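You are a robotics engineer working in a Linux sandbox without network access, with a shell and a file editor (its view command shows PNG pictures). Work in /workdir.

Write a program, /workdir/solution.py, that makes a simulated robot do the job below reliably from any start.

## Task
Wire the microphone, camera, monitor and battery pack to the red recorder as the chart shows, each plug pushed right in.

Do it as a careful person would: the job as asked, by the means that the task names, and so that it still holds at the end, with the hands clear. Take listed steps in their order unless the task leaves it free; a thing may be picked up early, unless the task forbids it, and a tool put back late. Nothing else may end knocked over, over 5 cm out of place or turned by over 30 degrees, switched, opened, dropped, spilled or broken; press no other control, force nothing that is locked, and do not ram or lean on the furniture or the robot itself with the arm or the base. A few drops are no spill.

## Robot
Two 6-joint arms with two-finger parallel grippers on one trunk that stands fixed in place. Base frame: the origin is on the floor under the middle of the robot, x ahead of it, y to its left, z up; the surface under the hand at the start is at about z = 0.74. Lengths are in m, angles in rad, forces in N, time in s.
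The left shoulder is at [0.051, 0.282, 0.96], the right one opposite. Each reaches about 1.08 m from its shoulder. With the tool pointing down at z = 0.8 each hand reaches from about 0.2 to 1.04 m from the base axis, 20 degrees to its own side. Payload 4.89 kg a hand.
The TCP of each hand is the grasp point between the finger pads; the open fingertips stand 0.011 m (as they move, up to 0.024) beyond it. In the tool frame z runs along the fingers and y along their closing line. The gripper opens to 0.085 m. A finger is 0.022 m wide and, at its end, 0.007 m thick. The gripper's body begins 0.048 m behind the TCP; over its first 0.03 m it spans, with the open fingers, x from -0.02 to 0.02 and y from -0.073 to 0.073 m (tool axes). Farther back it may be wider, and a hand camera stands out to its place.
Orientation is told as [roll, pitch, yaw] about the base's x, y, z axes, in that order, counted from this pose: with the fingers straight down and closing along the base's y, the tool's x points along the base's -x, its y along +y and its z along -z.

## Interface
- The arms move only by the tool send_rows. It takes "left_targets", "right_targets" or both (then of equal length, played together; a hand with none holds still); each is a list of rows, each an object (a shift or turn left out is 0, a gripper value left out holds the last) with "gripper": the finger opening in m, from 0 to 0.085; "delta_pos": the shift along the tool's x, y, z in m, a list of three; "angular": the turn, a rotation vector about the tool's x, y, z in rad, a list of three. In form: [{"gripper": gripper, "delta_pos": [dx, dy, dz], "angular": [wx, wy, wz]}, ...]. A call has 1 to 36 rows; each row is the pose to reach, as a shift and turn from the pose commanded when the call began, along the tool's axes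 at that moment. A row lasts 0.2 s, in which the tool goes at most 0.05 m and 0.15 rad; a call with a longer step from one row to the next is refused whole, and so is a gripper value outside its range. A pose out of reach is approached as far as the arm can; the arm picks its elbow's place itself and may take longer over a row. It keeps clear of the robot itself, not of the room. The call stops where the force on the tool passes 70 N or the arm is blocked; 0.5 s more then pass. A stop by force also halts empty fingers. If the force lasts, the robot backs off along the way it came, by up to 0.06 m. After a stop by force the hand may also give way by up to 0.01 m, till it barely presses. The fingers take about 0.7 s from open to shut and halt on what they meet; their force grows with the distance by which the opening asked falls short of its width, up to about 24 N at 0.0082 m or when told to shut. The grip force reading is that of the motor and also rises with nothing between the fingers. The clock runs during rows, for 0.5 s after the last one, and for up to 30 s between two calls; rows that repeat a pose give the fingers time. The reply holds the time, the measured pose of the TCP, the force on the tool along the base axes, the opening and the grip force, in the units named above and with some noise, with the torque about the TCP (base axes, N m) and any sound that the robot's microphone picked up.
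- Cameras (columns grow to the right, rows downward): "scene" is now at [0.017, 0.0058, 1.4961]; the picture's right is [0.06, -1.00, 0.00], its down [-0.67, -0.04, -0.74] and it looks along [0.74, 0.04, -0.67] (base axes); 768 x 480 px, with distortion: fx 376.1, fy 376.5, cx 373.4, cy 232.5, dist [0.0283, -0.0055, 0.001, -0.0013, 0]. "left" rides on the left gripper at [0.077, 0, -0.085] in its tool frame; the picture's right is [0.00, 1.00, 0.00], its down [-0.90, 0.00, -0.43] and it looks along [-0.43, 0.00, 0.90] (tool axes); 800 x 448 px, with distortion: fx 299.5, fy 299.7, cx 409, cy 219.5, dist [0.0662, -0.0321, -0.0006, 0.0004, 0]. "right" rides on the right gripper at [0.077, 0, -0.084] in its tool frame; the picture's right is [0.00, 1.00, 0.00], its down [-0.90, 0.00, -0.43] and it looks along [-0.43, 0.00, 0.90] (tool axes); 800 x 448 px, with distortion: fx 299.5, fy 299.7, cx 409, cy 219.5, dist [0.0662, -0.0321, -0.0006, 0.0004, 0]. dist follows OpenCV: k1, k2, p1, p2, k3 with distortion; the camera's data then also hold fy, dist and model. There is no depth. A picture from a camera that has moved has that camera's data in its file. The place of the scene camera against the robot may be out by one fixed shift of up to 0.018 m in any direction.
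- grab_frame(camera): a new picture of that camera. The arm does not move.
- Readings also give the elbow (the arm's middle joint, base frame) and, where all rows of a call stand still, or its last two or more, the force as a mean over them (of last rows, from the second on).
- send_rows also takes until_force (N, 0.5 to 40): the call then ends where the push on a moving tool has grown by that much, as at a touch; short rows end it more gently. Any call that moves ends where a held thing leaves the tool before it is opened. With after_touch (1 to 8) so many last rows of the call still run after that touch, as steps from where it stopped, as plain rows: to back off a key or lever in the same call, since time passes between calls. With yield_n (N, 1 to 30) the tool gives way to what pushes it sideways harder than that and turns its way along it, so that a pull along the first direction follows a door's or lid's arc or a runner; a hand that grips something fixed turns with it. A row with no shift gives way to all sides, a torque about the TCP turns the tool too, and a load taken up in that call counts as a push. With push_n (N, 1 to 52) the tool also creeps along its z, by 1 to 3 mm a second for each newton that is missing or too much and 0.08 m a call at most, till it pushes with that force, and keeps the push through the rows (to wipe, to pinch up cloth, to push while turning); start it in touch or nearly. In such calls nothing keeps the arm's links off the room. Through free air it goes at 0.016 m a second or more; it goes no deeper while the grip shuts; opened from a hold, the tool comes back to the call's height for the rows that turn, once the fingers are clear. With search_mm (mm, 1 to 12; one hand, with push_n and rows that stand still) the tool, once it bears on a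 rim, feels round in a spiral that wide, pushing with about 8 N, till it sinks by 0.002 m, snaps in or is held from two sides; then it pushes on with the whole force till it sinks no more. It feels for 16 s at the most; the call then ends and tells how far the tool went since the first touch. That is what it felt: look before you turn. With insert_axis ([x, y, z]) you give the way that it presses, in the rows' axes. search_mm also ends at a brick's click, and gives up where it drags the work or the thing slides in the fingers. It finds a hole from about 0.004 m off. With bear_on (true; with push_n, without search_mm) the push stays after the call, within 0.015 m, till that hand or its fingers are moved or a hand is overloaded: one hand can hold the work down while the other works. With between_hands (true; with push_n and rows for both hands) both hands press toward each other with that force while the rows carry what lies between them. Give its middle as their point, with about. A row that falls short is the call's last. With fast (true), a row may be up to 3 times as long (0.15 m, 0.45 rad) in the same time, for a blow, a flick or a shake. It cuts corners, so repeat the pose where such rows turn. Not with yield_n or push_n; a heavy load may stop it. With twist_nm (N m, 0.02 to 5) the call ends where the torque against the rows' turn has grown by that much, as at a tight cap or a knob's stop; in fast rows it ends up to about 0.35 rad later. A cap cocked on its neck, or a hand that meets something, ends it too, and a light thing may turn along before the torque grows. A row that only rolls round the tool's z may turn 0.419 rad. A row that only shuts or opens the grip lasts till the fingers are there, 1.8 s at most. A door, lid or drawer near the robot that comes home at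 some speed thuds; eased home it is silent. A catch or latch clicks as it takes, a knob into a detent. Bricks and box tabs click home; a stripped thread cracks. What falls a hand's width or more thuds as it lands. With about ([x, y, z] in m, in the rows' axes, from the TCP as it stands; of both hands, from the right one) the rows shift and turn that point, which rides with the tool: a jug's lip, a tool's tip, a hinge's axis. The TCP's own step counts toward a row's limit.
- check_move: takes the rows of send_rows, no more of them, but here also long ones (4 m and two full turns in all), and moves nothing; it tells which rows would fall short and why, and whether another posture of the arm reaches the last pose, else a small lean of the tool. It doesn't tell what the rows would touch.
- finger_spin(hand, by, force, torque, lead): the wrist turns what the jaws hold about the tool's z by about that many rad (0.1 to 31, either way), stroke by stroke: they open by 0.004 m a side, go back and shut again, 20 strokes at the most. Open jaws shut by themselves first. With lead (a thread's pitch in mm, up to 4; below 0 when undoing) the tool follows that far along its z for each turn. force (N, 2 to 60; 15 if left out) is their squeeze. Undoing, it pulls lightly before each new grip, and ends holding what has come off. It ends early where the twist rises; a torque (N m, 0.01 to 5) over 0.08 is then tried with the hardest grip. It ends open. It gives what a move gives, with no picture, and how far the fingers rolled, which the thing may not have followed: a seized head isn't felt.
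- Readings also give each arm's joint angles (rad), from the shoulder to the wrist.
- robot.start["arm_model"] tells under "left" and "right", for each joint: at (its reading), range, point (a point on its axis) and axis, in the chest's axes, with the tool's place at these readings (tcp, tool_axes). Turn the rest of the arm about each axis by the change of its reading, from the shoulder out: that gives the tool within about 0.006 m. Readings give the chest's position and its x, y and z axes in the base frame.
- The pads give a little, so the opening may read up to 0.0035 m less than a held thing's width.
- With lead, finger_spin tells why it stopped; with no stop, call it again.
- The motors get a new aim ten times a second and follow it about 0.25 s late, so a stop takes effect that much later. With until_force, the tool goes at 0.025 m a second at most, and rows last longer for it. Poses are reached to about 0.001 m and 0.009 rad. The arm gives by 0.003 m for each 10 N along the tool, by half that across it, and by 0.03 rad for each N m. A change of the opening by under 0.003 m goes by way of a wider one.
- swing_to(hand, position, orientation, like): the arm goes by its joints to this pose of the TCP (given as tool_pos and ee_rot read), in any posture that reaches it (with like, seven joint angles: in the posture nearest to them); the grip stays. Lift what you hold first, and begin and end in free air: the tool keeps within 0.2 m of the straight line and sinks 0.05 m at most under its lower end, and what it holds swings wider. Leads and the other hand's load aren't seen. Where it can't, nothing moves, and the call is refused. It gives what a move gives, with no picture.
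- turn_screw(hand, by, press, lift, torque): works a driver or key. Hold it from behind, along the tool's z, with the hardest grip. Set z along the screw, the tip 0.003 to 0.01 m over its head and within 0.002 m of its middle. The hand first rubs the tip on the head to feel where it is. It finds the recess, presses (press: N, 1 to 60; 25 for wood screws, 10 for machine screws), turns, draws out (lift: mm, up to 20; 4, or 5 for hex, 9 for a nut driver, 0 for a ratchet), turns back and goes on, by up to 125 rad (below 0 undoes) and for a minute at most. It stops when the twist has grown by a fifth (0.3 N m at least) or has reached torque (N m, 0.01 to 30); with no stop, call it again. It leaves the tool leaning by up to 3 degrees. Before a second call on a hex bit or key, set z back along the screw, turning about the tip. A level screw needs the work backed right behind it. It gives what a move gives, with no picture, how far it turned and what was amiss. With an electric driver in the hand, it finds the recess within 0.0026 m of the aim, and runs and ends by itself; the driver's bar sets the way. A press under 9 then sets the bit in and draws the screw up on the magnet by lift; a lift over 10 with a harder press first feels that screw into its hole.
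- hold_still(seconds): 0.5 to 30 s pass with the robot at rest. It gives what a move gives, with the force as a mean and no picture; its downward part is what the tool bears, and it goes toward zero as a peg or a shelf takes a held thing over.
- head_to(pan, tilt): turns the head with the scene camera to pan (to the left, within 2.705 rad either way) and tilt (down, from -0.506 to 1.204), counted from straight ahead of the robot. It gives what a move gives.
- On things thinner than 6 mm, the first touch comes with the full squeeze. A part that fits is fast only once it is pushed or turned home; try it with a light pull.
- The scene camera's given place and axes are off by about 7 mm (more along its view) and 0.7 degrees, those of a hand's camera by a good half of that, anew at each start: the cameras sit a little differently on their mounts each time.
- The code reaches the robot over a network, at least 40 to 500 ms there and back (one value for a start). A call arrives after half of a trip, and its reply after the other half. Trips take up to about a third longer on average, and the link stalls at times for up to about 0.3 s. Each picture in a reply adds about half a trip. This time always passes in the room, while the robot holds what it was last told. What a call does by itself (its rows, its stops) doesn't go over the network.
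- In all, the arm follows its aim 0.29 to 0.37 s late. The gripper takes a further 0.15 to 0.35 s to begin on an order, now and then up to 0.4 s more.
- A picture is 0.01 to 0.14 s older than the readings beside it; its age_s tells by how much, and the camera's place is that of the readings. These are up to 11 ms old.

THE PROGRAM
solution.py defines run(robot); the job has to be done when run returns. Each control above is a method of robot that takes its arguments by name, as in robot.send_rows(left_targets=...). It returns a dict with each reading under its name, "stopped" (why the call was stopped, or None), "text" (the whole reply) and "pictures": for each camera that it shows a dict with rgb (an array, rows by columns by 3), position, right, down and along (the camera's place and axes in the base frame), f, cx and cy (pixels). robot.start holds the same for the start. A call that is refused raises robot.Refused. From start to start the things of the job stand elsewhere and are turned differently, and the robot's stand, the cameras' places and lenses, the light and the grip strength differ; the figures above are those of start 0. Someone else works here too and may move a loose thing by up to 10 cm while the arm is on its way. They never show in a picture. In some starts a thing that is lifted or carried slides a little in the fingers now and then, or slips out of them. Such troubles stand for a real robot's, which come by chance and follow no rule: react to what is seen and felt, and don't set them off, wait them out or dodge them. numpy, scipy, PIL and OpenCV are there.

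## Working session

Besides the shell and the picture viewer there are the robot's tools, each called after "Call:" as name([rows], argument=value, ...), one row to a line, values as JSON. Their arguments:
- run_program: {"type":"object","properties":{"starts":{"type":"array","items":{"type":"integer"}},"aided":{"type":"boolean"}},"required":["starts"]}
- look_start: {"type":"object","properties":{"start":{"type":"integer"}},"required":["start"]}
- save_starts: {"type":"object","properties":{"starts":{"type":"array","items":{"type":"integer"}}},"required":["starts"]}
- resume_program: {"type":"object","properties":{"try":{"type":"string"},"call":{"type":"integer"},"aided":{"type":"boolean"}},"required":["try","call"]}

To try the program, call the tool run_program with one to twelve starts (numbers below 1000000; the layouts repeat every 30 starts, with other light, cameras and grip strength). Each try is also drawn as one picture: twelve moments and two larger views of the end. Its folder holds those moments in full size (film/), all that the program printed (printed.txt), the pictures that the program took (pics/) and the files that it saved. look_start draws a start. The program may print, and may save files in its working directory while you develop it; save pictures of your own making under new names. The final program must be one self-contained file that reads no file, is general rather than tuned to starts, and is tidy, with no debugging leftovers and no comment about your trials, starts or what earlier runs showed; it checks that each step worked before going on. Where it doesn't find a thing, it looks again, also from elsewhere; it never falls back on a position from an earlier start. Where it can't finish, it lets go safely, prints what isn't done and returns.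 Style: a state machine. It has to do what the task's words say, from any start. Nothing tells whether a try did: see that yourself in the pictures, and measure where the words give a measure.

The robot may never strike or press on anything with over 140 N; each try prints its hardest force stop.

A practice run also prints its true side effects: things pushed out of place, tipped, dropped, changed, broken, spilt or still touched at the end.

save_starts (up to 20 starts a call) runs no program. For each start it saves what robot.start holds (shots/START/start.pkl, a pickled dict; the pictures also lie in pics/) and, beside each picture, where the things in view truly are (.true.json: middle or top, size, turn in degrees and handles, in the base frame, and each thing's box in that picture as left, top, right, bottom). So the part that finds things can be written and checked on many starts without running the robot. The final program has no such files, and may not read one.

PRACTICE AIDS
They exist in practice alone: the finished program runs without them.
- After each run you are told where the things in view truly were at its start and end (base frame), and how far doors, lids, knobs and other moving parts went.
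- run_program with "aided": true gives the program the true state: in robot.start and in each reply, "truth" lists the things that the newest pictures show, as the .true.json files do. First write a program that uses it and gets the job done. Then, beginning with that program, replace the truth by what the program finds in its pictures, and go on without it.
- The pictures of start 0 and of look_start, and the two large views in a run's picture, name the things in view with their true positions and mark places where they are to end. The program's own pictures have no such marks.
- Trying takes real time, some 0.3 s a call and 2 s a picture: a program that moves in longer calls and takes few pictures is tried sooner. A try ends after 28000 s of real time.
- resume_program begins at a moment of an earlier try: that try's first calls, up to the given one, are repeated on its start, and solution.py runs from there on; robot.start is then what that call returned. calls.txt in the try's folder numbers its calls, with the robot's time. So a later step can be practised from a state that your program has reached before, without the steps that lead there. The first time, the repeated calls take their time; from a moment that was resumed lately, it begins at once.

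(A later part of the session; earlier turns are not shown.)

```bash
cd /workdir; ls; wc -l src/*.py; cat dev/mk.sh; cat dev/dbg.py
```

```text
data
dev
pics
runs
shots
solution.py
src
src_025
src_027
src_028
start0
view
   175 src/a_head.py
   115 src/b_arm.py
   151 src/c_route.py
   181 src/d_view.py
   116 src/e1_devices.py
    60 src/e2_room.py
   263 src/e3_leads.py
   102 src/f_robot.py
   120 src/g1_plan.py
   277 src/g2_scene.py
   227 src/g3_snags.py
   527 src/h_job.py
  2314 total
#!/bin/bash
cd /workdir; cat src/[a-y]*_*.py dev/dbg.py $@ > solution.py; python3 -c "import solution"

# ======== development only
import pickle,time,os
np.set_printoptions(precision=3,suppress=True,linewidth=200)
_T0=time.time(); _N=[0]; _J=[None]; _CAP=4000; _STOP='snags'; _ALL=[s for p in WIRING.values() for s in p]; RELIEF=0.01
class _Abort(BaseException): pass
def _mm(v): return np.round(1000*np.asarray(v),1)
def _save(name,obj):
    _N[0]+=1; pickle.dump(obj,open(f'{_N[0]:03d}_{name}.pkl','wb'))
def _plain(o):
    if isinstance(o,Pose): return ('P',np.array(o.p),np.array(o.R))
    if isinstance(o,Socket): return ('S',_ALL.index(o))
    if isinstance(o,dict): return {_plain(k):_plain(v) for k,v in o.items()}
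    if isinstance(o,(list,set)): return [_plain(v) for v in o]
    if isinstance(o,(Room,Scene,Mount,Move,Grasp,Snag)): return ('O',type(o).__name__,_plain(o.__dict__))
    return o
def _unplain(o):
    if isinstance(o,tuple) and o and isinstance(o[0],str):
        if o[0]=='P': return Pose(o[1],o[2])
        if o[0]=='S': return _ALL[o[1]]
        if o[0]=='O':
            x=object.__new__(globals()[o[1]]); x.__dict__.update(_unplain(o[2]))
            if o[1]=='Scene' and isinstance(x.plugged,list): x.plugged={s:0.0 for s in x.plugged}; x.doubted=[]
            return x
    if isinstance(o,dict): return {_unplain(k):_unplain(v) for k,v in o.items()}
    if isinstance(o,list): return [_unplain(v) for v in o]
    return o
class _Robot:
    def __init__(s,r): s.r=r; s.start=r.start; s.Refused=r.Refused; s.calls=0; s.pics=[]; s.heard=[]
    def send_rows(s,**k):
        if time.time()-_T0>_CAP: print('TIME CAP'); raise _Abort
        s.calls+=1; o=s.r.send_rows(**k)
        h='left' if 'left_targets' in k else 'right'; st=(o['stopped'] or '').replace('; the commanded pose is now the measured one','')[:95]
        if o.get('heard'): s.heard.append(o['heard'])
        _F.write(f"{s.calls} t{o.get('clock',0):.0f} {h[0]} n{len(k[h+'_targets'])} {' '.join(f'{a[:5]}={b}' for a,b in k.items() if 'targ' not in a and 'axis' not in a)} p{_mm(o[h+'_tool_pos'])} F{np.array(o[h+'_ft_force']).round(1)} o{np.linalg.norm(o[OTHER[h]+'_ft_force']):.0f} T{np.linalg.norm(o[h+'_ft_torque']):.2f} w{o[h+'_gripper_width']:.4f} {(o.get('heard') or '').upper()} {st} {[v for a,v in o.items() if 'went' in a] or ''}\n"); _F.flush()
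        return o
    def grab_frame(s,camera):
        s.calls+=1; o=s.r.grab_frame(camera=camera); p=dict(o['pictures'][camera]); p['rgb']=cv2.imencode('.jpg',np.asarray(p['rgb'],np.uint8),[1,98,cv2.IMWRITE_JPEG_SAMPLING_FACTOR,cv2.IMWRITE_JPEG_SAMPLING_FACTOR_444])[1]
        if o.get('heard'): _log('HEARD AT PICTURE',o['heard'])
        s.pics.append((camera,p,{k:v for k,v in _J[0].arms.reading.items() if k not in('pictures','text','truth','arm_model')},o.get('truth'))); return o
def _log(*a): _F.write(' '.join(str(x) for x in a)+'\n'); _F.flush()
def _truth(r,name):
    T={tuple(t['centre']) for p in r.pics for t in (p[3] or []) if t['name']==name}; return np.array(list(T)).reshape(-1,3)
def _wrap(name):
    f=getattr(Job,name)
    def g(self):
        if name=='choose' and time.time()-_T0>_CAP: print('TIME CAP'); raise _Abort
        if name=='take' and _STOP=='snags': raise _Abort
        r=self.arms.robot; r.pics=[]; t=time.time(); c=time.process_time(); before=_plain(dict(mounts=self.mounts,scene=self.scene,move=self.move,snag=self.snag,history=self.history,calls=r.calls,reading={k:v for k,v in self.arms.reading.items() if k not in('pictures','text','truth','arm_model')}))
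        _log(f'== {name} (call {r.calls})')
        try: return f(self)
        except Trouble as e: _log('TROUBLE',e); print(f'[{_N[0]+1}]',end=' '); raise
        finally:
            _save(name,dict(before=before,after=_plain(dict(mounts=self.mounts,scene=self.scene,move=self.move,snag=self.snag)),pics=r.pics)) if r.pics or name in('choose','let_go','recover') else None
            m=self.move; sc=self.scene
            if name in('choose','take_caught','draw_nearer') and m: _log('   plan',m.hand,m.colour,m.socket or ('shift',_mm(m.spot.p-m.plug.p) if m.spot else '',m.spot.R[:,2].round(1) if m.spot else ''),f'cost {m.grasp.cost:.1f}/{m.cost:.1f} pitch {np.degrees(np.arccos(m.grasp.held.R[2,2])):.0f} roll {np.degrees(m.grasp.roll):.0f} plug',_mm(m.plug.p),m.plug.R[:,2].round(2),'w',m.grasp.width)
            if name in('look','survey') and sc and sc.loose:
                for col in LEADS:
                    T=_truth(r,col+' plug')
                    _log('  ',col,len(sc.cables[col]),'in',2-len(sc.open_sockets(col)),[(_mm(p.p).round().tolist(),round(float(np.degrees(np.arcsin(p.R[2,2])))),round(float(np.degrees(np.arcsin(p.R[2,1])))),_mm(min(T-p.p,key=np.linalg.norm)).round().tolist() if len(T) else '') for p in sc.loose[col]])
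                if self.snags: _log('   snags',[(s.colour,s.thing,s.entries and _mm([*s.entries.values(),*s.free.values()])) for s in self.snags])
                if sc.doubted: _log('   DOUBTED',len(sc.doubted))
            if name=='aim' and m and m.socket:
                P=self.arms.pose(m.hand)@m.grasp.held; T=_truth(r,m.colour+' plug'); k=LEADS[m.colour]
                _log('   inhand err',_mm(min(P.local(T),key=np.linalg.norm)-[0,0,(k.tip-RELIEF)/2]) if len(T) else '','mouth moved',_mm(sc.room.mouth(m.socket).p-_unplain(before['scene']).room.mouth(m.socket).p))
            _log(f'   {name} took {time.time()-t:.0f}s cpu {time.process_time()-c:.0f}s file {_N[0]}')
    g.__name__=name; setattr(Job,name,g)
for _n in ('survey','look','choose','take','aim','insert','press_again','lay_down','let_go','recover','finish','draw_nearer','take_caught','lead_round','hold_chart','draw_out','clasp_device','lift_off'):
    if hasattr(Job,_n): _wrap(_n)
_fd=find_device
def find_device(views,name,*a):
    o=_fd(views,name,*a)
    if len(views)==1 or o[1]<0.3: _log('   device',name,len(views),round(o[1],2))
    return o
def run(robot):
    global _F
    _F=open('log.txt','w'); r=_Robot(robot); j=_J[0]=Job(r)
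    try: j.run()
    except _Abort: pass
    finally: print('plugged',len(j.scene.plugged) if j.scene else None,'setbacks',j.setbacks,'calls',r.calls,[h for h in r.heard if h!='snap'],f'real {time.time()-_T0:.0f}s cpu {time.process_time():.0f}s')
```

```bash
cd /workdir; cat src/g3_snags.py
```

```text
# ------------------------------------------------------ leads that are caught

# Ways for a held plug: ahead and outward from the middle of the chart's foot, height over
# the table, and the plug's heading in degrees from outward round toward the robot.
NEARER = [(-0.010, 0.25, 0.001, 20), (-0.025, 0.237, 0, 62)]
ROUND_CORNER = [(-0.012, 0.25, 0.002, 20), (-0.026, 0.236, 0.010, 50), (-0.034, 0.218, 0.016, 80),
                (-0.036, 0.198, 0.018, 105)]
ALONG_FOOT = [(-0.015, 0.25, 0, 25), (-0.032, 0.225, 0, 70), (-0.034, 0.195, 0, 105), (-0.032, 0.16, 0, 125),
              (-0.03, 0.12, 0.01, 135), (-0.03, 0.06, 0.01, 135), (-0.03, 0.18, 0.004, 45)]
LED_ROUND = 0.135   # how far out the lead enters the chart after its plug has gone along the foot
LEANS, ROLLS = np.radians(range(-60, 61, 10)), np.radians(range(-165, 166, 15))
CLASP = 0.04        # the opening of fingers that carry a device between them


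@dataclass
class Snag:
    """A lead that is caught under a device, or in the chart; the dicts go by the hand on each side."""
    colour: str
    thing: str
    ends: dict             # the plug
    entries: dict = None   # how far out from the chart's middle the lead goes in
    free: dict = None      # the length of the lead from the plug to there

    @property
    def both_ends(self):
        return min(self.entries.values()) > CHART_WIDTH / 2 - 0.045

    @property
    def hand(self):
        """The hand that is to peel the lead out of the chart."""
        return "left" if self.both_ends else max(self.entries, key=self.entries.get)

    def heading(self, hand, chart):
        x, y, _ = self.ends[hand].R[:, 2] @ chart.R
        return np.degrees(np.arctan2(-y, -SIDE[hand] * x))

    def rest_of(self, way, hand, chart):
        """The part of a way round a corner that a plug still has before it."""
        return list(itertools.dropwhile(lambda place: place[3] < min(self.heading(hand, chart), 100), way))

    def peeling(self, chart):
        """A way that keeps the lead square to the chart's foot, and the length that is free at its end."""
        hand = self.hand
        entry, far_entry = self.entries[hand], LED_ROUND if self.both_ends else self.entries[OTHER[hand]]
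        u, ahead, height = chart.local(self.ends[hand].p)
        way = [(min(ahead, -0.025), -SIDE[hand] * u, height + 0.015, self.heading(hand, chart))]
        if entry > CHART_WIDTH / 2 - 0.02 and ahead > -0.04:
            way = self.rest_of(ROUND_CORNER, hand, chart)
        lengths = np.arange(self.free[hand] + 0.015, LEADS[self.colour].length + 0.02, 0.022)
        angles = np.interp(lengths, (0.05, 0.4), (108, 83))
        heights = np.minimum(0.42 * lengths, 0.095)
        reach = np.sqrt(lengths ** 2 - heights ** 2)
        outs = entry + self.free[hand] - lengths + reach * np.cos(np.radians(angles))
        line = np.column_stack([0.005 - reach * np.sin(np.radians(angles)), np.maximum(outs, -0.11), heights, angles])
        return np.vstack([way, line]), self.free[hand] + entry + far_entry


def ends_of(plugs):
    return dict(zip(HANDS, sorted(plugs, key=lambda plug: -plug.p[1])))


def depth_under(name, poses, places):
    """How far the deepest of some places lies inside a device's footprint; below 0 if outside."""
    _, half_u, _, half_v, _ = SOLIDS[name][0]
    u, v, _ = np.moveaxis(poses.inverse().points(places), -1, 0)
    return np.minimum(half_u - np.abs(u), half_v - np.abs(v)).max(-1)


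def device_snags(scene):
    """Leads that lie straight, and yet across a device's footprint."""
    for colour, plugs in scene.loose.items():
        if len(plugs) == 2 and distance(plugs[0].p, plugs[1].p) > LEADS[colour].length + 0.02:
            for name, pose in scene.room.devices.items():
                if depth_under(name, pose, np.linspace(plugs[0].p, plugs[1].p, 100)) > 0.012:
                    yield Snag(colour, name, ends_of(plugs))


def along_foot(sights, chart, colour):
    """Places on the table close before the chart where a lead's colour is seen."""
    strip, shape = chart @ Pose(np.array([-CHART_WIDTH / 2, -0.02, 0.002]), np.eye(3)), (420, 24)
    tints, weights = 0, 1e-3
    for sight in sights:
        laid, weight = sight.view.on_plane(sight.tints[colour] / TINT_UNIT, strip, 0.001, shape)
        free, depth = lay(sight.depth, sight.view.homography(strip, 0.001), shape, cv2.INTER_NEAREST)
        tints, weights = tints + laid * weight * (depth < free), weights + weight * (depth < free)
    j, i = np.nonzero(tints / weights > 0.6)
    return strip.points(0.001 * np.column_stack([i, j, 0 * i]))


def chart_snags(scene, sights):
    """Leads that can be followed from both plugs to the chart, and no further."""
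    chart, half = scene.room.chart, CHART_WIDTH / 2
    for colour, plugs in scene.loose.items():
        if len(plugs) < 2:
            continue
        ends = ends_of(plugs)
        seen = np.vstack([scene.cables[colour], along_foot(sights, chart, colour)])
        _, ahead, height = chart.local(seen).T
        seen = seen[(ahead < -0.08) | (height < 0.012)]   # the views agree on much that is not there
        places = np.vstack([[ends[hand].p for hand in HANDS], 0.004 * np.unique(np.round(seen / 0.004), axis=0)])
        tree = cKDTree(places)
        lengths = dijkstra(tree.sparse_distance_matrix(tree, 0.022), indices=[0, 1])
        last = np.argmax(np.nan_to_num(lengths, posinf=0), 1)
        u, ahead, _ = chart.local(places[last]).T
        outs = u * [-1, 1]
        if np.isinf(lengths[0, 1]) and ahead.min() > -0.015 and outs.max() < half + 0.05 and outs.sum() > 0.02:
            entries = np.minimum(outs, half)
            free = lengths[[0, 1], last] + outs - entries
            # A lead that leaves its plug right behind a corner is hooked there, whatever is seen beyond.
            for k, hand in enumerate(HANDS):
                u, ahead, _ = chart.local(ends[hand].p - 0.04 * ends[hand].R[:, 2])
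                if ahead > -0.002 and abs(abs(u) - half) < 0.02:
                    entries[k], free[k] = half, abs(u) - half + 0.04
            yield Snag(colour, "chart", ends, dict(zip(HANDS, entries)), dict(zip(HANDS, free)))


def way_points(chart, hand, way):
    """Places and headings along a way, in the base frame and at short steps."""
    way = np.array(way, float)
    steps = np.maximum(distance(way[1:, :3], way[:-1, :3]) / 0.035, np.abs(np.diff(way[:, 3])) / 32)
    legs = [np.linspace(a, b, int(count) + 2)[1:] for a, b, count in zip(way, way[1:], steps)]
    ahead, out, height, heading = np.vstack([way[0], *legs]).T
    heading = np.radians(heading)
    return (chart.points(np.column_stack([-SIDE[hand] * out, ahead, height + 0.002])),
            np.column_stack([-SIDE[hand] * np.cos(heading), -np.sin(heading), 0 * heading]) @ chart.R.T)


def turning_cost(angles):
    return 2 * angles ** 2 + 6 * angles ** 4


class Haul:
    """Every lean and wrist roll that a hand may have while its fingertips follow a way."""

    def __init__(self, hand, chart, way, obstacles):
        self.hand, self.angles = hand, combinations(LEANS, LEANS, ROLLS).T
        self.places, headings = way_points(chart, hand, way)
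        self.stages, fingers = [], leaning_direction(self.angles[:, :2])
        for place, heading in zip(self.places, headings):
            poses = from_coordinates(hand, np.column_stack([place - FINGERTIP * fingers, self.angles]))
            poses = poses.shifted(np.outer(fingertip_drop(poses.R, THICK), UP))
            centres, radii, room = arm_balls(hand, poses, body_balls(THICK))
            cost = nearness(obstacles.clearance(centres, radii) - 0.008, 0.006) + nearness(room - 0.004, 0.002)
            self.stages.append((poses, cost, heading, place[2] - TABLE))

    def plan(self, move):
        """The cost of taking a held plug along the way, and the best tool poses for it."""
        values, later = [], np.zeros((len(LEANS), len(LEANS), len(ROLLS)))
        for poses, cost, heading, height in reversed(self.stages):
            plug = poses.R @ move.grasp.held.R
            slope, twist = np.abs(plug[:, 2, 2]), 1 - plug[:, 2] @ move.plug.R[2]
            # Close to the chart little cable is free to bend, so that the heading counts most there.
            cost = cost + (12 if height < 0.03 else 2) * (1 - plug[..., 2] @ heading) + twist
            cost += 300 * np.maximum(0.028 * slope - 0.004 - height, 0)
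            later = cost.reshape(later.shape) + later
            values.insert(0, later.ravel())
            for axis, angles in enumerate((LEANS, LEANS, ROLLS)):
                turns = turning_cost(np.subtract.outer(angles, angles))
                later = np.moveaxis((np.moveaxis(later, axis, -1)[..., None, :] + turns).min(-1), -1, axis)
        angles, totals, path = to_coordinates(self.hand, move.grasp.tool)[3:], [], []
        for value, (poses, *_) in zip(values, self.stages):
            value = value + turning_cost(self.angles - angles).sum(1)
            angles = self.angles[np.argmin(value)]
            totals.append(value.min())
            path.append(poses[np.argmin(value)])
        return totals[0], path


def plan_hold(hand, chart, obstacles):
    """A pose for the shut fingers low on the chart's face, leaning away from the other hand."""
    across, lean, bearing, roll = combinations(np.arange(0, 0.19, 0.014), np.radians(range(25, 71, 5)),
                                               np.radians(range(-20, 71, 10)), np.arange(4) * np.pi / 2)
    places = chart_panel(chart).points(np.column_stack([-SIDE[hand] * across, 0 * across + 0.045, 0 * across]))
    z = leaning_direction(np.column_stack([np.cos(bearing), -SIDE[hand] * np.sin(bearing)]) * lean[:, None])
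    poses = Pose(places - FINGERTIP * z, frame(z, -AHEAD) @ turn(UP, roll))
    cost = 20 * np.abs(across - 0.06) + z[:, 2] + 2 * np.abs(z[:, 1] + 0.4 * SIDE[hand])
    cost += pose_cost(hand, poses, body_balls(0), obstacles)
    cost += HOPELESS * (arm_balls(hand, poses.shifted(0.015 * z), body_balls(0))[2] < 0.003)
    if cost.min() > HOPELESS:
        raise Trouble(f"the {hand} hand finds no place to hold the chart")
    return poses[np.argmin(cost)]


def spot_before_chart(move, chart, obstacles):
    """Where to lay a freed plug: well out, so that its lead lies straight along the chart's foot."""
    out, ahead = combinations(np.arange(0.22, 0.33, 0.01), (-0.012, -0.018, -0.024, -0.03))
    spots = chart @ Pose(np.column_stack([-SIDE[move.hand] * out, ahead, 0 * out + THICK / 2]),
                         frame(-SIDE[move.hand] * AHEAD, UP))
    cost = 40 * np.abs(out - abs(chart.local(move.plug.p)[0]) - 0.02) + 40 * np.abs(ahead + 0.018)
    cost += pose_cost(move.hand, laying(move.grasp, move.plug, spots), body_balls(0.022), obstacles)
    cost += nearness(obstacles.clearance(spots.points([(0, 0, 0), (0, 0, 0.02)]), 0.016, table=False), 0.003)
    return spots.shifted(0)[np.argmin(cost)]


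def clear_place(scene, snag):
    """A pose, little shifted and turned, at which a device stands clear of all leads."""
    du, dv, yaw = combinations(np.arange(-0.02, 0.021, 0.005), np.arange(-0.046, 0.047, 0.002),
                               np.radians(range(-24, 25, 3)))
    poses = scene.room.devices[snag.thing] @ Pose(np.column_stack([du, dv, 0 * du]), turn(UP, yaw))
    places = [np.linspace(*(plug.p for plug in plugs), 60) for plugs in scene.loose.values() if len(plugs) == 2]
    for name, pose in scene.room.devices.items():
        if name != snag.thing:
            u0, u1, v0, v1, _ = SOLIDS[name][0]
            corners = pose.points([(u0 - 0.02, v0, 0), (u1 + 0.02, v0, 0), (u1 + 0.02, v1, 0), (u0 - 0.02, v1, 0)])
            places += list(np.linspace(corners, np.roll(corners, 1, 0), 10))
    gap = -depth_under(snag.thing, poses, np.vstack(places))
    cost = nearness(gap - 0.011, 0.004) + (np.hypot(du, dv) / 0.042) ** 8 + (yaw / 0.4) ** 4
    return poses[np.argmin(cost)]


def plan_clasp(hand, scene, name, places, other_arm):
    """A tool pose in a device's axes, with both fingertips on its end, that suits some places of it."""
    _, half_u, _, _, top = SOLIDS[name][0]
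    lean, tilt, flip = combinations(np.radians(range(20, 61, 5)), np.radians(range(-30, 31, 10)), (0, np.pi))
    R = turn(AHEAD, tilt) @ turn(LEFT, -SIDE[hand] * lean) @ turn(UP, flip) @ FINGERS_DOWN
    edge = np.array([-SIDE[hand] * half_u, 0, top - 0.007]) - np.outer(np.abs(R[:, 2, 1]), UP) * CLASP / 2
    tool = Pose(edge - 0.011 * R[..., 0] * np.sign(SIDE[hand] * R[:, :1, 0]) - FINGERTIP * R[..., 2], R)
    cost = 3 * np.abs(lean - 0.6) + 4 * np.abs(tilt)
    for place in places:
        room = Room(scene.room.chart, {**scene.room.devices, name: place})
        obstacles = replace(scene, room=room).obstacles(other_arm)
        beside = place @ tool.shifted(-0.004 * SIDE[hand] * AHEAD)
        cost += pose_cost(hand, beside, body_balls(CLASP), obstacles)
        cost += nearness(obstacles.clearance(beside.points(finger_balls(CLASP)[:, :3]), 0.004), 0.002)
    if cost.min() > HOPELESS:
        raise Trouble(f"the {hand} hand cannot get at the {name}")
    return tool[np.argmin(cost)]
```

```bash
cd /workdir; sed -n 1,420p src/h_job.py
```

```text
# ------------------------------------------------------------ the state machine

# Poses for taking pictures, given as PARK is.
SURVEY = [(0.68, 0.28, 1.02, 0, 0, 0), (0.78, 0.20, 1.0, 0, 0, 75), (0.80, 0.14, 1.0, -25, 0, 0),
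          (0.87, 0.24, 1.0, 0, -25, -35), (0.82, 0.32, 1.0, 0, 0, -80), (0.66, 0.32, 1.0, 0, 22, -20)]
# These are counted from the chart's foot.
LOOKS = [(-0.18, 0.22, 1.01, -20, 5, 20), (-0.06, 0.30, 1.01, -5, -30, -85),
         (-0.30, 0.17, 1.02, -10, -25, -5)]
MORE_LOOKS = [(-0.04, 0.17, 1.0, -25, -30, -80), (-0.17, 0.36, 1.0, 0, -10, -50),
              (-0.27, 0.15, 1.02, -5, -15, -15)]
SETBACKS = 40      # troubles and shifts of plugs, in all
TROUBLES = 12      # in a row
SNAG_TRIES = 5
TUG, HOLD, PULL_LIMIT, SQUEEZE = 3, 6, 30, 14   # in N
LIFT = 0.016


def expect(stopped):
    if stopped:
        raise Trouble(f"a move was stopped: {stopped}")


class Job:
    """Each state is a method that does one step, checks it and returns the next state."""

    def __init__(self, robot):
        self.arms, self.rng = Arms(robot), np.random.default_rng(0)
        self.mounts = self.scene = self.move = self.snag = None
        self.snags, self.snag_tries = [], {}
        self.held = {}        # by hand, the move whose plug is in its fingers
        self.history = []     # the moves that put no plug into its socket
        self.setbacks = 0
        self.troubles = 0     # since the last move that went well

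    def run(self):
        state = self.survey
        while state and self.setbacks < SETBACKS + 4 and self.troubles < TROUBLES:
            try:
                state = state()
            except Trouble as trouble:
                print(f"{state.__name__}: {trouble}")
                self.setbacks += 1
                self.troubles += 1
                state = self.recover
        missing = self.scene.open_sockets() if self.scene else SOCKETS
        print("Not done: " + ", ".join(map(str, missing)) if missing else "All four leads are wired.")

    # ---- looking

    def arm(self, hand):
        return arm_at(hand, self.arms.pose(hand), hand_balls(self.arms.opening(hand)))

    def view(self, hand):
        pose = self.arms.pose(hand)
        view = View(hand, self.arms.picture(hand), pose, self.arms.opening(hand),
                    np.vstack([arm_at(hand, pose, np.zeros((0, 4))), self.arm(OTHER[hand])]))
        return view.calibrate(self.mounts[hand]) if self.mounts else view

    def tour(self, stations, origin=(0, 0, 0)):
        """Take both hands through poses high over the table, with a picture at each."""
        views = []
        for hand in HANDS:
            self.shut(hand)
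        for values in stations:
            aside = self.rng.uniform((-0.04, -0.02, 0), (0, 0.02, 0.02)) * (self.troubles > 1)
            paths = {hand: straight_path(self.arms.pose(hand), station(hand, values, origin + aside))
                     for hand in HANDS}
            expect(self.arms.follow(paths, settle=1))
            views += [self.view(hand) for hand in HANDS]
        return views

    def read_leads(self, views):
        scene, sights = self.scene, [Sight(view, self.scene.room) for view in views]
        scene.update(sights, self.arms.pops)
        self.arms.pops = 0
        self.snags = [] if scene.plugged else [*device_snags(scene), *chart_snags(scene, sights)]

    # ---- moving

    def obstacles(self, hand, colour=None, plug=None):
        return self.scene.obstacles(self.arm(OTHER[hand]), colour, plug)

    def travel(self, hand, goal, tool, obstacles, opening=None, tether=None):
        """Go by a clear route; among the cables go by feel, and turn back if one catches."""
        arms = self.arms
        path = find_route(hand, arms.pose(hand), goal, tool, obstacles, self.rng, tether)
        if path is None:
            raise Trouble(f"no clear way for the {hand} hand")
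        near = obstacles.cable_clearance(*arm_balls(hand, path, tool)[:2]) < 0.015
        near |= path.p[:, 2] < (0.98 if tether or self.scene.plugged else 0)
        wary = maximum_filter1d(near, 13)
        limit = min(TUG + 1 + 0.5 * self.troubles, 5.5) if tether else TUG + self.troubles
        cuts = np.unique(np.r_[0, np.flatnonzero(np.diff(wary)), len(wary) - 1])
        for first, last in zip(cuts, cuts[1:]):
            feel = {"until_force": limit} if wary[last] else {}
            stopped = arms.follow({hand: path[first:last + 1]}, opening, settle=1, **feel)
            if stopped:
                reached = first + np.argmin(distance(path.p[first:last + 1], arms.pose(hand).p))
                arms.follow({hand: path[max(reached, 1)::-1]}, until_force=limit + 2 * arms.force(hand))
                expect(stopped)

    def travel_empty(self, hand, goal):
        if distance(self.arms.pose(hand).p, goal.p) > 0.01:
            self.travel(hand, goal, hand_balls(self.arms.opening(hand)), self.obstacles(hand))

    def carry(self, move, goal):
        kind, other_end = LEADS[move.colour], self.scene.other_end(move.colour, move.plug)
        slack = max(kind.length - 0.08, *(distance(end.p + FINGERTIP * end.R[:, 2], other_end)
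                                          for end in (goal, self.arms.pose(move.hand))))
        self.travel(move.hand, goal, carrying(move.grasp, kind),
                    self.obstacles(move.hand, move.colour), tether=(other_end, slack))
        self.check_hold(move)

    def shut(self, hand):
        """Close an empty hand; if it meets a cable, open it wide and lift it off."""
        if self.arms.opening(hand) > 0.002 and self.arms.grip(hand, 0.0) > 0.003:
            self.arms.grip(hand, 0.085)
            self.arms.shift(hand, 0.05 * UP, until_force=TUG)
            if self.arms.grip(hand, 0.0) > 0.003:
                self.arms.grip(hand, 0.05)
                raise Trouble(f"the {hand} hand is not empty")

    def back_off(self, hand):
        """Draw an empty hand back along its fingers as far as there is room; by feel, once clear of a plug."""
        pose = self.arms.pose(hand)
        poses = pose.shifted(-np.outer(np.arange(0, 0.061, 0.01), pose.R[:, 2]))
        centres, radii, room = arm_balls(hand, poses, body_balls(self.arms.opening(hand)))
        gap = self.obstacles(hand).clearance(centres, radii)
        free = np.cumprod((room >= min(room[0], 0.003)) & (gap >= min(gap[0], 0.005) - 0.001))
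        self.arms.line(hand, poses[min(free.sum() - 1, 3)], pace=0.4)
        if free.sum() > 4:
            self.arms.line(hand, poses[free.sum() - 1], until_force=TUG + 1 + self.troubles)

    def withdraw(self, hand):
        """Take an empty hand up to where it begins to look."""
        if self.arms.pose(hand).p[2] < 0.99:
            self.back_off(hand)
        self.travel_empty(hand, station(hand, LOOKS[0], level(self.scene.room.chart.p)))

    # ---- handling a plug

    def check_hold(self, move):
        if self.arms.opening(move.hand) < min(move.grasp.width, THICK) - 0.004:
            raise Trouble(f"the {move.colour} plug is not in the fingers")

    def reach_for(self, move):
        """Bring the open fingers before the plug, and see that it still lies there."""
        hand, grasp = move.hand, move.grasp
        self.travel(hand, grasp.tool.shifted(-STAND_OFF * grasp.tool.R[:, 2]), hand_balls(grasp.opening),
                    self.obstacles(hand, move.colour, move.plug))
        self.arms.grip(hand, grasp.opening)
        plug = confirm_plug(Sight(self.view(hand), self.scene.room), move.colour, move.plug)
        seen_twice = any(move.likeness(earlier) for earlier in self.history[-1:])
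        if plug is None and not seen_twice and move.socket not in self.scene.plugged:
            raise Trouble(f"the {move.colour} plug is not where it was seen")
        if plug and grasp.width > CABLE:
            grasp.tool, move.plug = plug @ move.plug.inverse() @ grasp.tool, plug

    def close_on(self, move):
        """Put the fingers round the plug and close them."""
        arms, hand, grasp = self.arms, move.hand, move.grasp
        along = grasp.tool.R[:, 2]
        expect(arms.line_exactly(hand, grasp.tool.shifted(-0.02 * along)))
        arms.line(hand, grasp.tool, until_force=5, settle=1)
        if distance(arms.pose(hand).p, grasp.tool.p) > 0.004:
            raise Trouble("the fingers met something on their way to the plug")
        shallow = abs(grasp.roll) > 0.2 or grasp.width == CABLE
        if shallow:
            arms.grip(hand, grasp.width + 0.005)
            arms.shift(hand, -0.006 * UP, until_force=3)
        self.held[hand] = move
        for _ in range(2):
            excess = arms.grip(hand, 0.0) - grasp.width
            on_edge = 0.003 < excess < 0.0065 and not LEADS[move.colour].flat
            if not on_edge and (excess < 0.0007 or not shallow):
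                break
            arms.grip(hand, arms.opening(hand) + 0.0035)
            arms.shift(hand, 0.005 * (grasp.tool.R[:, 1] if on_edge else along), until_force=5)
        else:
            arms.grip(hand, 0.0)
        self.check_hold(move)
        if arms.opening(hand) > LEADS[move.colour].width + 0.005:
            raise Trouble(f"the fingers hold more than the {move.colour} plug")
        grasp.held = Pose((arms.pose(hand).inverse() @ move.plug).p * [1, 0, 1], grasp.held.R)

    def learn_seat(self, move):
        """Tell from the opening how a flat plug sits in the fingers."""
        grasp, width = move.grasp, self.arms.opening(move.hand)
        flat = LEADS[move.colour].width
        if abs(width - grasp.width) > 0.005:
            grasp.held = Pose(grasp.held.p, grasp.held.R @ turn(UP, np.pi / 2))
            grasp.width = flat + THICK - grasp.width
            cost, move.spin = plan_insertion(move.hand, grasp, move.socket, self.scene.room,
                                             self.obstacles(move.hand, move.colour),
                                             self.scene.other_end(move.colour, move.plug))
            if cost > 30:
                raise Trouble(f"the {move.colour} plug sits the wrong way in the fingers")
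        elif grasp.width == flat:
            askew = np.clip((width - flat) / 0.0063, 0, abs(grasp.roll)) * np.sign(grasp.roll)
            grasp.held = Pose(grasp.held.p, grasp.held.R @ turn(UP, -askew))

    def tool_for_socket(self, height):
        move = self.move
        return (self.scene.room.seated(move.socket, move.spin) @ move.grasp.held.inverse()).shifted(height * UP)

    def push_in(self, search):
        move = self.move
        for push in (16, 20):
            if self.arms.feel_down(move.hand, push, search):
                self.scene.plugged[move.socket] = move.spin
                return True
            self.check_hold(move)
        return False

    def sticks(self, height):
        """Lift a plug that did not go home; tells whether it is stuck part of the way in."""
        arms, hand, pops = self.arms, self.move.hand, self.arms.pops
        arms.shift(hand, 0.003 * UP)
        stuck = arms.shift(hand, max(height - arms.pose(hand).p[2], 0.002) * UP, until_force=TUG)
        arms.pops = pops
        return stuck

    def shift_grip(self):
        """Let a plug that sticks askew in its socket right itself, and take it anew."""
        arms, hand = self.arms, self.move.hand
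        arms.grip(hand, arms.opening(hand) + 0.007)
        arms.line(hand, self.tool_for_socket(0.004), until_force=TUG + 1)
        arms.grip(hand, 0.0)
        self.check_hold(self.move)

    def put_down(self, move, goal):
        self.carry(move, goal.shifted(0.02 * UP))
        self.arms.line(move.hand, goal, until_force=4)

    def release(self, hand):
        move = self.held.pop(hand)
        self.arms.grip(hand, max(self.arms.opening(hand), move.grasp.width) + 0.01)
        self.scene.guess_lead(move)

    # ---- handling a caught lead

    def plan_haul(self, hand, way, other_arm):
        """The grasp on a caught lead's plug that serves best for taking it along a way."""
        scene, colour, plug = self.scene, self.snag.colour, self.snag.ends[hand]
        haul = Haul(hand, scene.room.chart, way, scene.obstacles(other_arm, colour))
        grasps = scene.grasps(hand, colour, plug, self.arm(OTHER[hand]), 90, FOR_SHIFTING)
        moves = [Move(hand, colour, plug, grasps[k], grasps.cost[k]) for k in np.argsort(grasps.cost)[:150:2]]
        for move in moves:
            move.cost += 0.4 * haul.plan(move)[0] + 3 * sum(move.likeness(earlier) for earlier in self.history)
        if least_cost(moves) > HOPELESS:
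            raise Trouble(f"the caught {colour} lead is out of reach")
        return cheapest(moves)

    def chart_hold(self, pulling_arm):
        """Where the free hand can hold the chart, clear of the way that the other hand will take."""
        chart, hand = self.scene.room.chart, self.snag.hand
        way = np.insert(way_points(chart, hand, self.snag.peeling(chart)[0])[0], 3, 0.01, axis=1)
        return plan_hold(OTHER[hand], chart, self.scene.obstacles(np.vstack([pulling_arm, way])))

    def drag(self, move, way, caught=np.inf):
        """Take a held plug along a way in short steps, until it runs free beyond a caught length."""
        arms, hand, chart = self.arms, move.hand, self.scene.room.chart
        haul = Haul(hand, chart, way, self.obstacles(hand, move.colour))
        for pose, place in zip(haul.plan(move)[1], haul.places):
            expect(arms.line(hand, pose, pace=0.35))
            self.check_hold(move)
            if arms.force(hand) > PULL_LIMIT:
                raise Trouble(f"the {move.colour} lead is stuck fast")
            if np.hypot(*chart.local(place)[1:]) > caught + 0.05 and arms.force(hand) < 2.5:
                break

    def move_both(self, step, opening=None):
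        """Take both hands slowly from their poses to what a function makes of each."""
        poses = {hand: self.arms.pose(hand) for hand in HANDS}
        paths = {hand: straight_path(pose, step(hand, pose)) for hand, pose in poses.items()}
        return self.arms.follow(paths, opening, pace=0.15)

    # ---- the states

    def survey(self):
        """Calibrate the cameras and find the devices, the chart and the leads."""
        self.mounts = self.scene = None
        views = self.tour(SURVEY)
        self.mounts, features = find_mounts(views)
        views = [view.calibrate(self.mounts[view.hand]) for view in views]
        devices = {name: locate(views, name, on_table(0.83, -0.03, -np.pi / 2), (0.55, 0.2))
                   for name in FACE}
        self.scene = Scene(Room(find_chart(views, features, devices["recorder"]), devices))
        self.read_leads(views)
        return self.choose if self.scene.all_seen() else self.look

    def look(self):
        """Find the devices, the cables and the loose plugs as they are now."""
        room, views = self.scene.room, []
        for stations in (LOOKS, MORE_LOOKS):
            views += self.tour(stations, level(room.chart.p))
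            for name, pose in room.devices.items():
                room.devices[name] = locate(views, name, pose, (0.13, 0.13))
            self.read_leads(views)
            if self.scene.all_seen():
                break
        return self.choose

    def choose(self):
        """Pick the next plug, the hand for it and the way to hold it."""
        scene = self.scene
        self.move = self.snag = None
        if self.setbacks >= SETBACKS:
            return self.finish
        while scene.doubted and not self.move:
            socket = scene.doubted.pop()
            self.move = scene.plan_press(socket, self.history) if socket in scene.plugged else None
        if self.move:
            return self.press_again
        if not scene.open_sockets():
            return self.finish
        for snag in self.snags:
            tries = self.snag_tries.get((snag.colour, snag.thing), 0)
            if tries < SNAG_TRIES:
                self.snag, self.snag_tries[snag.colour, snag.thing] = snag, tries + 1
                return self.draw_nearer if snag.thing == "chart" else self.clasp_device
        self.move = scene.plan(self.history)
        return self.take

    def take(self):
        """Take the plug and lift it."""
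        move = self.move
        self.travel_empty(OTHER[move.hand], station(OTHER[move.hand], PARK))
        self.reach_for(move)
        self.close_on(move)
        expect(self.arms.shift(move.hand, 0.03 * UP, pace=0.4))
        self.check_hold(move)
        if not move.socket:
            return self.lay_down
        if LEADS[move.colour].flat:
            self.learn_seat(move)
        return self.aim

    def aim(self):
        """Carry the plug over its socket, and see from close by where the socket is."""
        move, room = self.move, self.scene.room
        name = move.socket.device
        self.carry(move, self.tool_for_socket(HOVER))
        pose, fit = find_device([self.view(move.hand)], name, room.devices[name], (0.13, 0.13))
        if fit > SURE_FIT[name]:
            before, room.devices[name] = room.mouth(move.socket), pose
            if distance(room.mouth(move.socket).p, before.p) > 0.015:
                raise Trouble(f"the {name} has moved")
        return self.insert

    def insert(self):
        """Feel the plug into its socket and push until it snaps home."""
        arms, move = self.arms, self.move
        above = self.tool_for_socket(LEADS[move.colour].tip + 0.008)
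        touches = arms.line(move.hand, above, until_force=TUG + 2 + self.troubles)
        if distance(arms.pose(move.hand).p, above.p) > 0.025:
            expect(touches)
        for search in (4, 6):
            if not touches:
                expect(arms.line_exactly(move.hand, above, pace=0.6))
            if self.push_in(search):
                return self.let_go
            touches = self.sticks(above.p[2] + 0.005)
            if touches:
                self.shift_grip()
                if self.push_in(2):
                    return self.let_go
        raise Trouble(f"the {move.socket} did not go in")

    def press_again(self):
        """Take hold of a plug that may have come loose in its socket, and push it home."""
        move = self.move
        self.travel_empty(OTHER[move.hand], station(OTHER[move.hand], PARK))
        self.reach_for(move)
        self.close_on(move)
        if self.arms.feel_down(move.hand, 16, 2):
            self.scene.doubted = []
        return self.let_go

    def lay_down(self):
        """Put the held plug on the table at the spot that was chosen for it."""
        move = self.move
        self.put_down(move, laying(move.grasp, move.plug, move.spot))
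        self.history.append(move)
        self.setbacks += 1
        return self.let_go

    def let_go(self):
        """Open the fingers and draw the hand back and up."""
        hand, self.move, self.troubles = self.move.hand, None, 0
        self.release(hand)
        self.withdraw(hand)
        return self.survey if self.snag else self.look

    def draw_nearer(self):
        """Bring a caught lead's plugs before the chart's corners if they lie too far off for a firm hold."""
        snag, chart, following = self.snag, self.scene.room.chart, self.take_caught
        for hand in HANDS if snag.both_ends else [snag.hand]:
            if snag.entries[hand] < CHART_WIDTH / 2 - 0.03 or snag.heading(hand, chart) > 30:
                continue
            move = self.plan_haul(hand, NEARER, parked_arm(OTHER[hand]))
            if abs(move.grasp.roll) > 0.25:
                self.move, following = move, self.survey
                self.travel_empty(OTHER[hand], station(OTHER[hand], PARK))
                self.reach_for(move)
                self.close_on(move)
                self.drag(move, NEARER)
                self.arms.grip(hand, THICK + 0.01)
                del self.held[hand]
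                self.withdraw(hand)
        return following

    def take_caught(self):
        """Take the plug by which a lead is to be drawn out from under the chart."""
        hand, other = self.snag.hand, OTHER[self.snag.hand]
        self.travel_empty(other, station(other, PARK))
        holding_arm = arm_at(other, self.chart_hold(parked_arm(hand)), hand_balls(0))
        self.move = move = self.plan_haul(hand, self.snag.peeling(self.scene.room.chart)[0], holding_arm)
        move.spot = spot_before_chart(move, self.scene.room.chart, self.obstacles(hand, move.colour))
        self.reach_for(move)
```

```bash
cd /workdir; sed -n 420,530p src/h_job.py; cat src/f_robot.py
```

```text
        self.reach_for(move)
        self.close_on(move)
        move.grasp.tool = self.arms.pose(hand).shifted(0.001 * UP)
        self.arms.line(hand, move.grasp.tool)
        return self.lead_round if self.snag.both_ends else self.hold_chart

    def lead_round(self):
        """While one hand anchors its end, the other works the far end out along the chart's foot."""
        arms, snag, chart = self.arms, self.snag, self.scene.room.chart
        hand = OTHER[snag.hand]
        way = snag.rest_of(ALONG_FOOT, hand, chart)
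        far = self.plan_haul(hand, way, self.arm(snag.hand))
        self.reach_for(far)
        self.close_on(far)
        slack = max(abs(chart.local(self.move.plug.p)[0]) - CHART_WIDTH / 2 - 0.022, 0)
        arms.shift(snag.hand, SIDE[snag.hand] * slack * chart.R[:, 0], until_force=3)
        self.drag(far, way)
        self.release(hand)
        self.back_off(hand)
        return self.hold_chart

    def hold_chart(self):
        """Set the free hand's shut fingers on the chart, so that it stays where it is."""
        arms, hand = self.arms, OTHER[self.snag.hand]
        hold = self.chart_hold(self.arm(self.snag.hand))
        along = hold.R[:, 2]
        self.travel_empty(hand, hold.shifted(-0.04 * along))
        self.shut(hand)
        if not arms.line(hand, hold.shifted(0.012 * along), until_force=6) and arms.force(hand) < 2:
            raise Trouble("the chart was not felt")
        arms.bear_on(hand, HOLD, -chart_panel(self.scene.room.chart).R[:, 2])
        return self.draw_out

    def draw_out(self):
        """Peel the lead out from under the chart, which the other hand holds."""
        move, other = self.move, OTHER[self.move.hand]
        self.arms.line(move.hand, move.grasp.tool, pace=0.4)
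        self.drag(move, *self.snag.peeling(self.scene.room.chart))
        if self.arms.force(move.hand) > 4:
            raise Trouble(f"the {move.colour} lead is still caught")
        self.snag_tries[move.colour, "chart"] = SNAG_TRIES
        self.scene.cables[move.colour] = np.zeros((0, 3))
        self.back_off(other)
        self.travel_empty(other, station(other, PARK))
        return self.lay_down

    def clasp_device(self):
        """Squeeze the device that stands on a lead between the fingertips of both hands."""
        arms, name = self.arms, self.snag.thing
        place = self.scene.room.devices[name]
        inward = {hand: SIDE[hand] * place.R[:, 0] for hand in HANDS}
        for hand in HANDS:
            tool = place @ plan_clasp(hand, self.scene, name, (place, clear_place(self.scene, self.snag)),
                                      self.arm(OTHER[hand]))
            beside = tool.shifted(-0.004 * inward[hand])
            self.travel(hand, beside.shifted(-0.04 * tool.R[:, 2]), hand_balls(CLASP), self.obstacles(hand), CLASP)
            expect(arms.line(hand, beside, until_force=6))
        for _ in range(14):
            expect(self.move_both(lambda hand, pose: pose.shifted(0.0012 * inward[hand])))
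            if min(arms.force(hand) for hand in HANDS) > SQUEEZE:
                return self.lift_off
        raise Trouble(f"the {name} was not felt")

    def lift_off(self):
        """Lift the clasped device off the lead and set it down clear of it."""
        devices, name = self.scene.room.devices, self.snag.thing
        goal = clear_place(self.scene, self.snag)
        expect(self.move_both(lambda hand, pose: pose.shifted(LIFT * UP)))
        expect(self.move_both(lambda hand, pose: goal @ devices[name].inverse() @ pose))
        devices[name] = goal
        expect(self.move_both(lambda hand, pose: pose.shifted(-LIFT * UP)))
        self.move_both(lambda hand, pose: pose.shifted(-0.008 * SIDE[hand] * goal.R[:, 0]), CLASP + 0.006)
        for hand in HANDS:
            self.withdraw(hand)
        return self.survey

    def recover(self):
        """After trouble: put back what is held, get clear and look anew."""
        arms = self.arms
        if not self.scene:
            return self.survey
        if self.move:
            if self.move.socket in self.scene.plugged and not any(map(self.move.likeness, self.history[-2:])):
                self.scene.doubted.insert(0, self.move.socket)
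            self.history.append(self.move)
        self.move = None
        for hand, move in reversed(list(self.held.items())):
            if arms.opening(hand) < 0.002:
                self.scene.plugged.pop(move.socket, None)
            elif distance(arms.pose(hand).p, move.grasp.tool.p) > 0.005:
                try:
                    self.put_down(move, move.grasp.tool)
                except Trouble:
                    arms.shift(hand, (TABLE - arms.pose(hand).p[2]) * UP, until_force=4)
            self.release(hand)
        for hand in sorted(HANDS, key=lambda hand: -arms.pose(hand).p[2]):
            self.withdraw(hand)
        return self.survey if self.snag else self.look

    def finish(self):
        """Take both hands clear; a plug that pops meanwhile is seen to."""
        for hand in HANDS:
            self.travel_empty(hand, station(hand, PARK))
        return self.look if self.arms.pops and self.setbacks < SETBACKS else None


def run(robot):
    Job(robot).run()
# -------------------------------------------------------------------- the robot

class Arms:
    """Moves the hands along paths in the base frame, and keeps the readings and sounds."""

    def __init__(self, robot):
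        self.robot, self.reading = robot, robot.start
        self.snaps = self.pops = 0   # a plug snaps as it goes home and pops as it comes loose

    def listen(self, reply):
        heard = str(reply.get("heard"))
        self.snaps += heard.count("snap")
        self.pops += heard.count("pop")
        return reply

    def picture(self, hand):
        return self.listen(self.robot.grab_frame(camera=hand))["pictures"][hand]

    def pose(self, hand):
        R = Rotation.from_euler("xyz", self.reading[f"{hand}_ee_rot"]).as_matrix() @ FINGERS_DOWN
        return Pose(np.array(self.reading[f"{hand}_tool_pos"], float), R)

    def opening(self, hand):
        return self.reading[f"{hand}_gripper_width"]

    def force(self, hand):
        return np.linalg.norm(self.reading[f"{hand}_ft_force"])

    def send(self, rows, **options):
        targets = {f"{hand}_targets": hand_rows for hand, hand_rows in rows.items()}
        try:
            self.reading = self.listen(self.robot.send_rows(**targets, **options))
        except self.robot.Refused as refusal:
            raise Trouble(f"a move was refused: {refusal}") from refusal
        return self.reading["stopped"]

    def rows_to(self, hand, poses, opening):
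        steps = self.pose(hand).inverse() @ poses
        rows = [{"delta_pos": p.tolist(), "angular": w.tolist()}
                for p, w in zip(steps.p, Rotation.from_matrix(steps.R).as_rotvec())]
        return rows if opening is None else [dict(row, gripper=opening) for row in rows]

    def follow(self, paths, opening=None, pace=1.0, settle=0, **options):
        """Play dense paths, one a hand; returns why the move stopped, or None."""
        progress = {hand: np.r_[0, np.cumsum(rows_between(path))] for hand, path in paths.items()}
        count = max(1, int(np.ceil(max(s[-1] for s in progress.values()) / pace / 0.93)))
        shares = np.minimum(np.arange(1, count + settle + 1) / count, 1)
        for part in np.array_split(shares, int(np.ceil(len(shares) / 36))):
            poses = {hand: path_at(path, progress[hand], part) for hand, path in paths.items()}
            stopped = self.send({hand: self.rows_to(hand, poses[hand], opening) for hand in paths},
                                **options)
            if stopped:
                return stopped
            for hand in paths:
                here, goal = self.pose(hand), poses[hand][-1]
                if distance(here.p, goal.p) > 0.015 or angle_between(here.R, goal.R) > 0.1:
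                    return f"the {hand} hand fell short"
        return None

    def line(self, hand, *goals, **options):
        return self.follow({hand: straight_path(self.pose(hand), *goals)}, **options)

    def line_exactly(self, hand, goal, **options):
        """A straight move, followed up until the readings agree with the goal."""
        stopped = self.line(hand, goal, settle=1, **options)
        for _ in range(2):
            if stopped or distance(self.pose(hand).p, goal.p) < 0.0008:
                break
            stopped = self.line(hand, goal, settle=1)
        return stopped

    def grip(self, hand, opening):
        self.send({hand: [{"gripper": opening}]})
        return self.opening(hand)

    def shift(self, hand, step, **options):
        return self.line(hand, self.pose(hand).shifted(step), **options)

    def bear_on(self, hand, push, direction):
        """Keep pressing on what the hand touches, until the hand is moved."""
        self.send({hand: [{}] * 8}, push_n=push, bear_on=True,
                  insert_axis=(self.pose(hand).R.T @ direction).tolist())

    def feel_down(self, hand, push, search):
        """Press what is held straight down, feeling round for a hole; tells whether it snapped in."""
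        snaps = self.snaps
        self.send({hand: [{}] * 5}, push_n=push, search_mm=search,
                  insert_axis=(self.pose(hand).R.T @ -UP).tolist())
        return self.snaps > snaps


def path_at(path, progress, shares):
    index = np.interp(shares * progress[-1], progress + 1e-9 * np.arange(len(progress)),
                      np.arange(len(progress)))
    index[shares >= 1] = len(progress) - 1
    low = np.minimum(index.astype(int), len(progress) - 2)
    t = index - low
    a, b = path[low], path[low + 1]
    rotation = Rotation.from_matrix(np.swapaxes(a.R, 1, 2) @ b.R).as_rotvec()
    return Pose(a.p + t[:, None] * (b.p - a.p), a.R @ turn(rotation, t))
```

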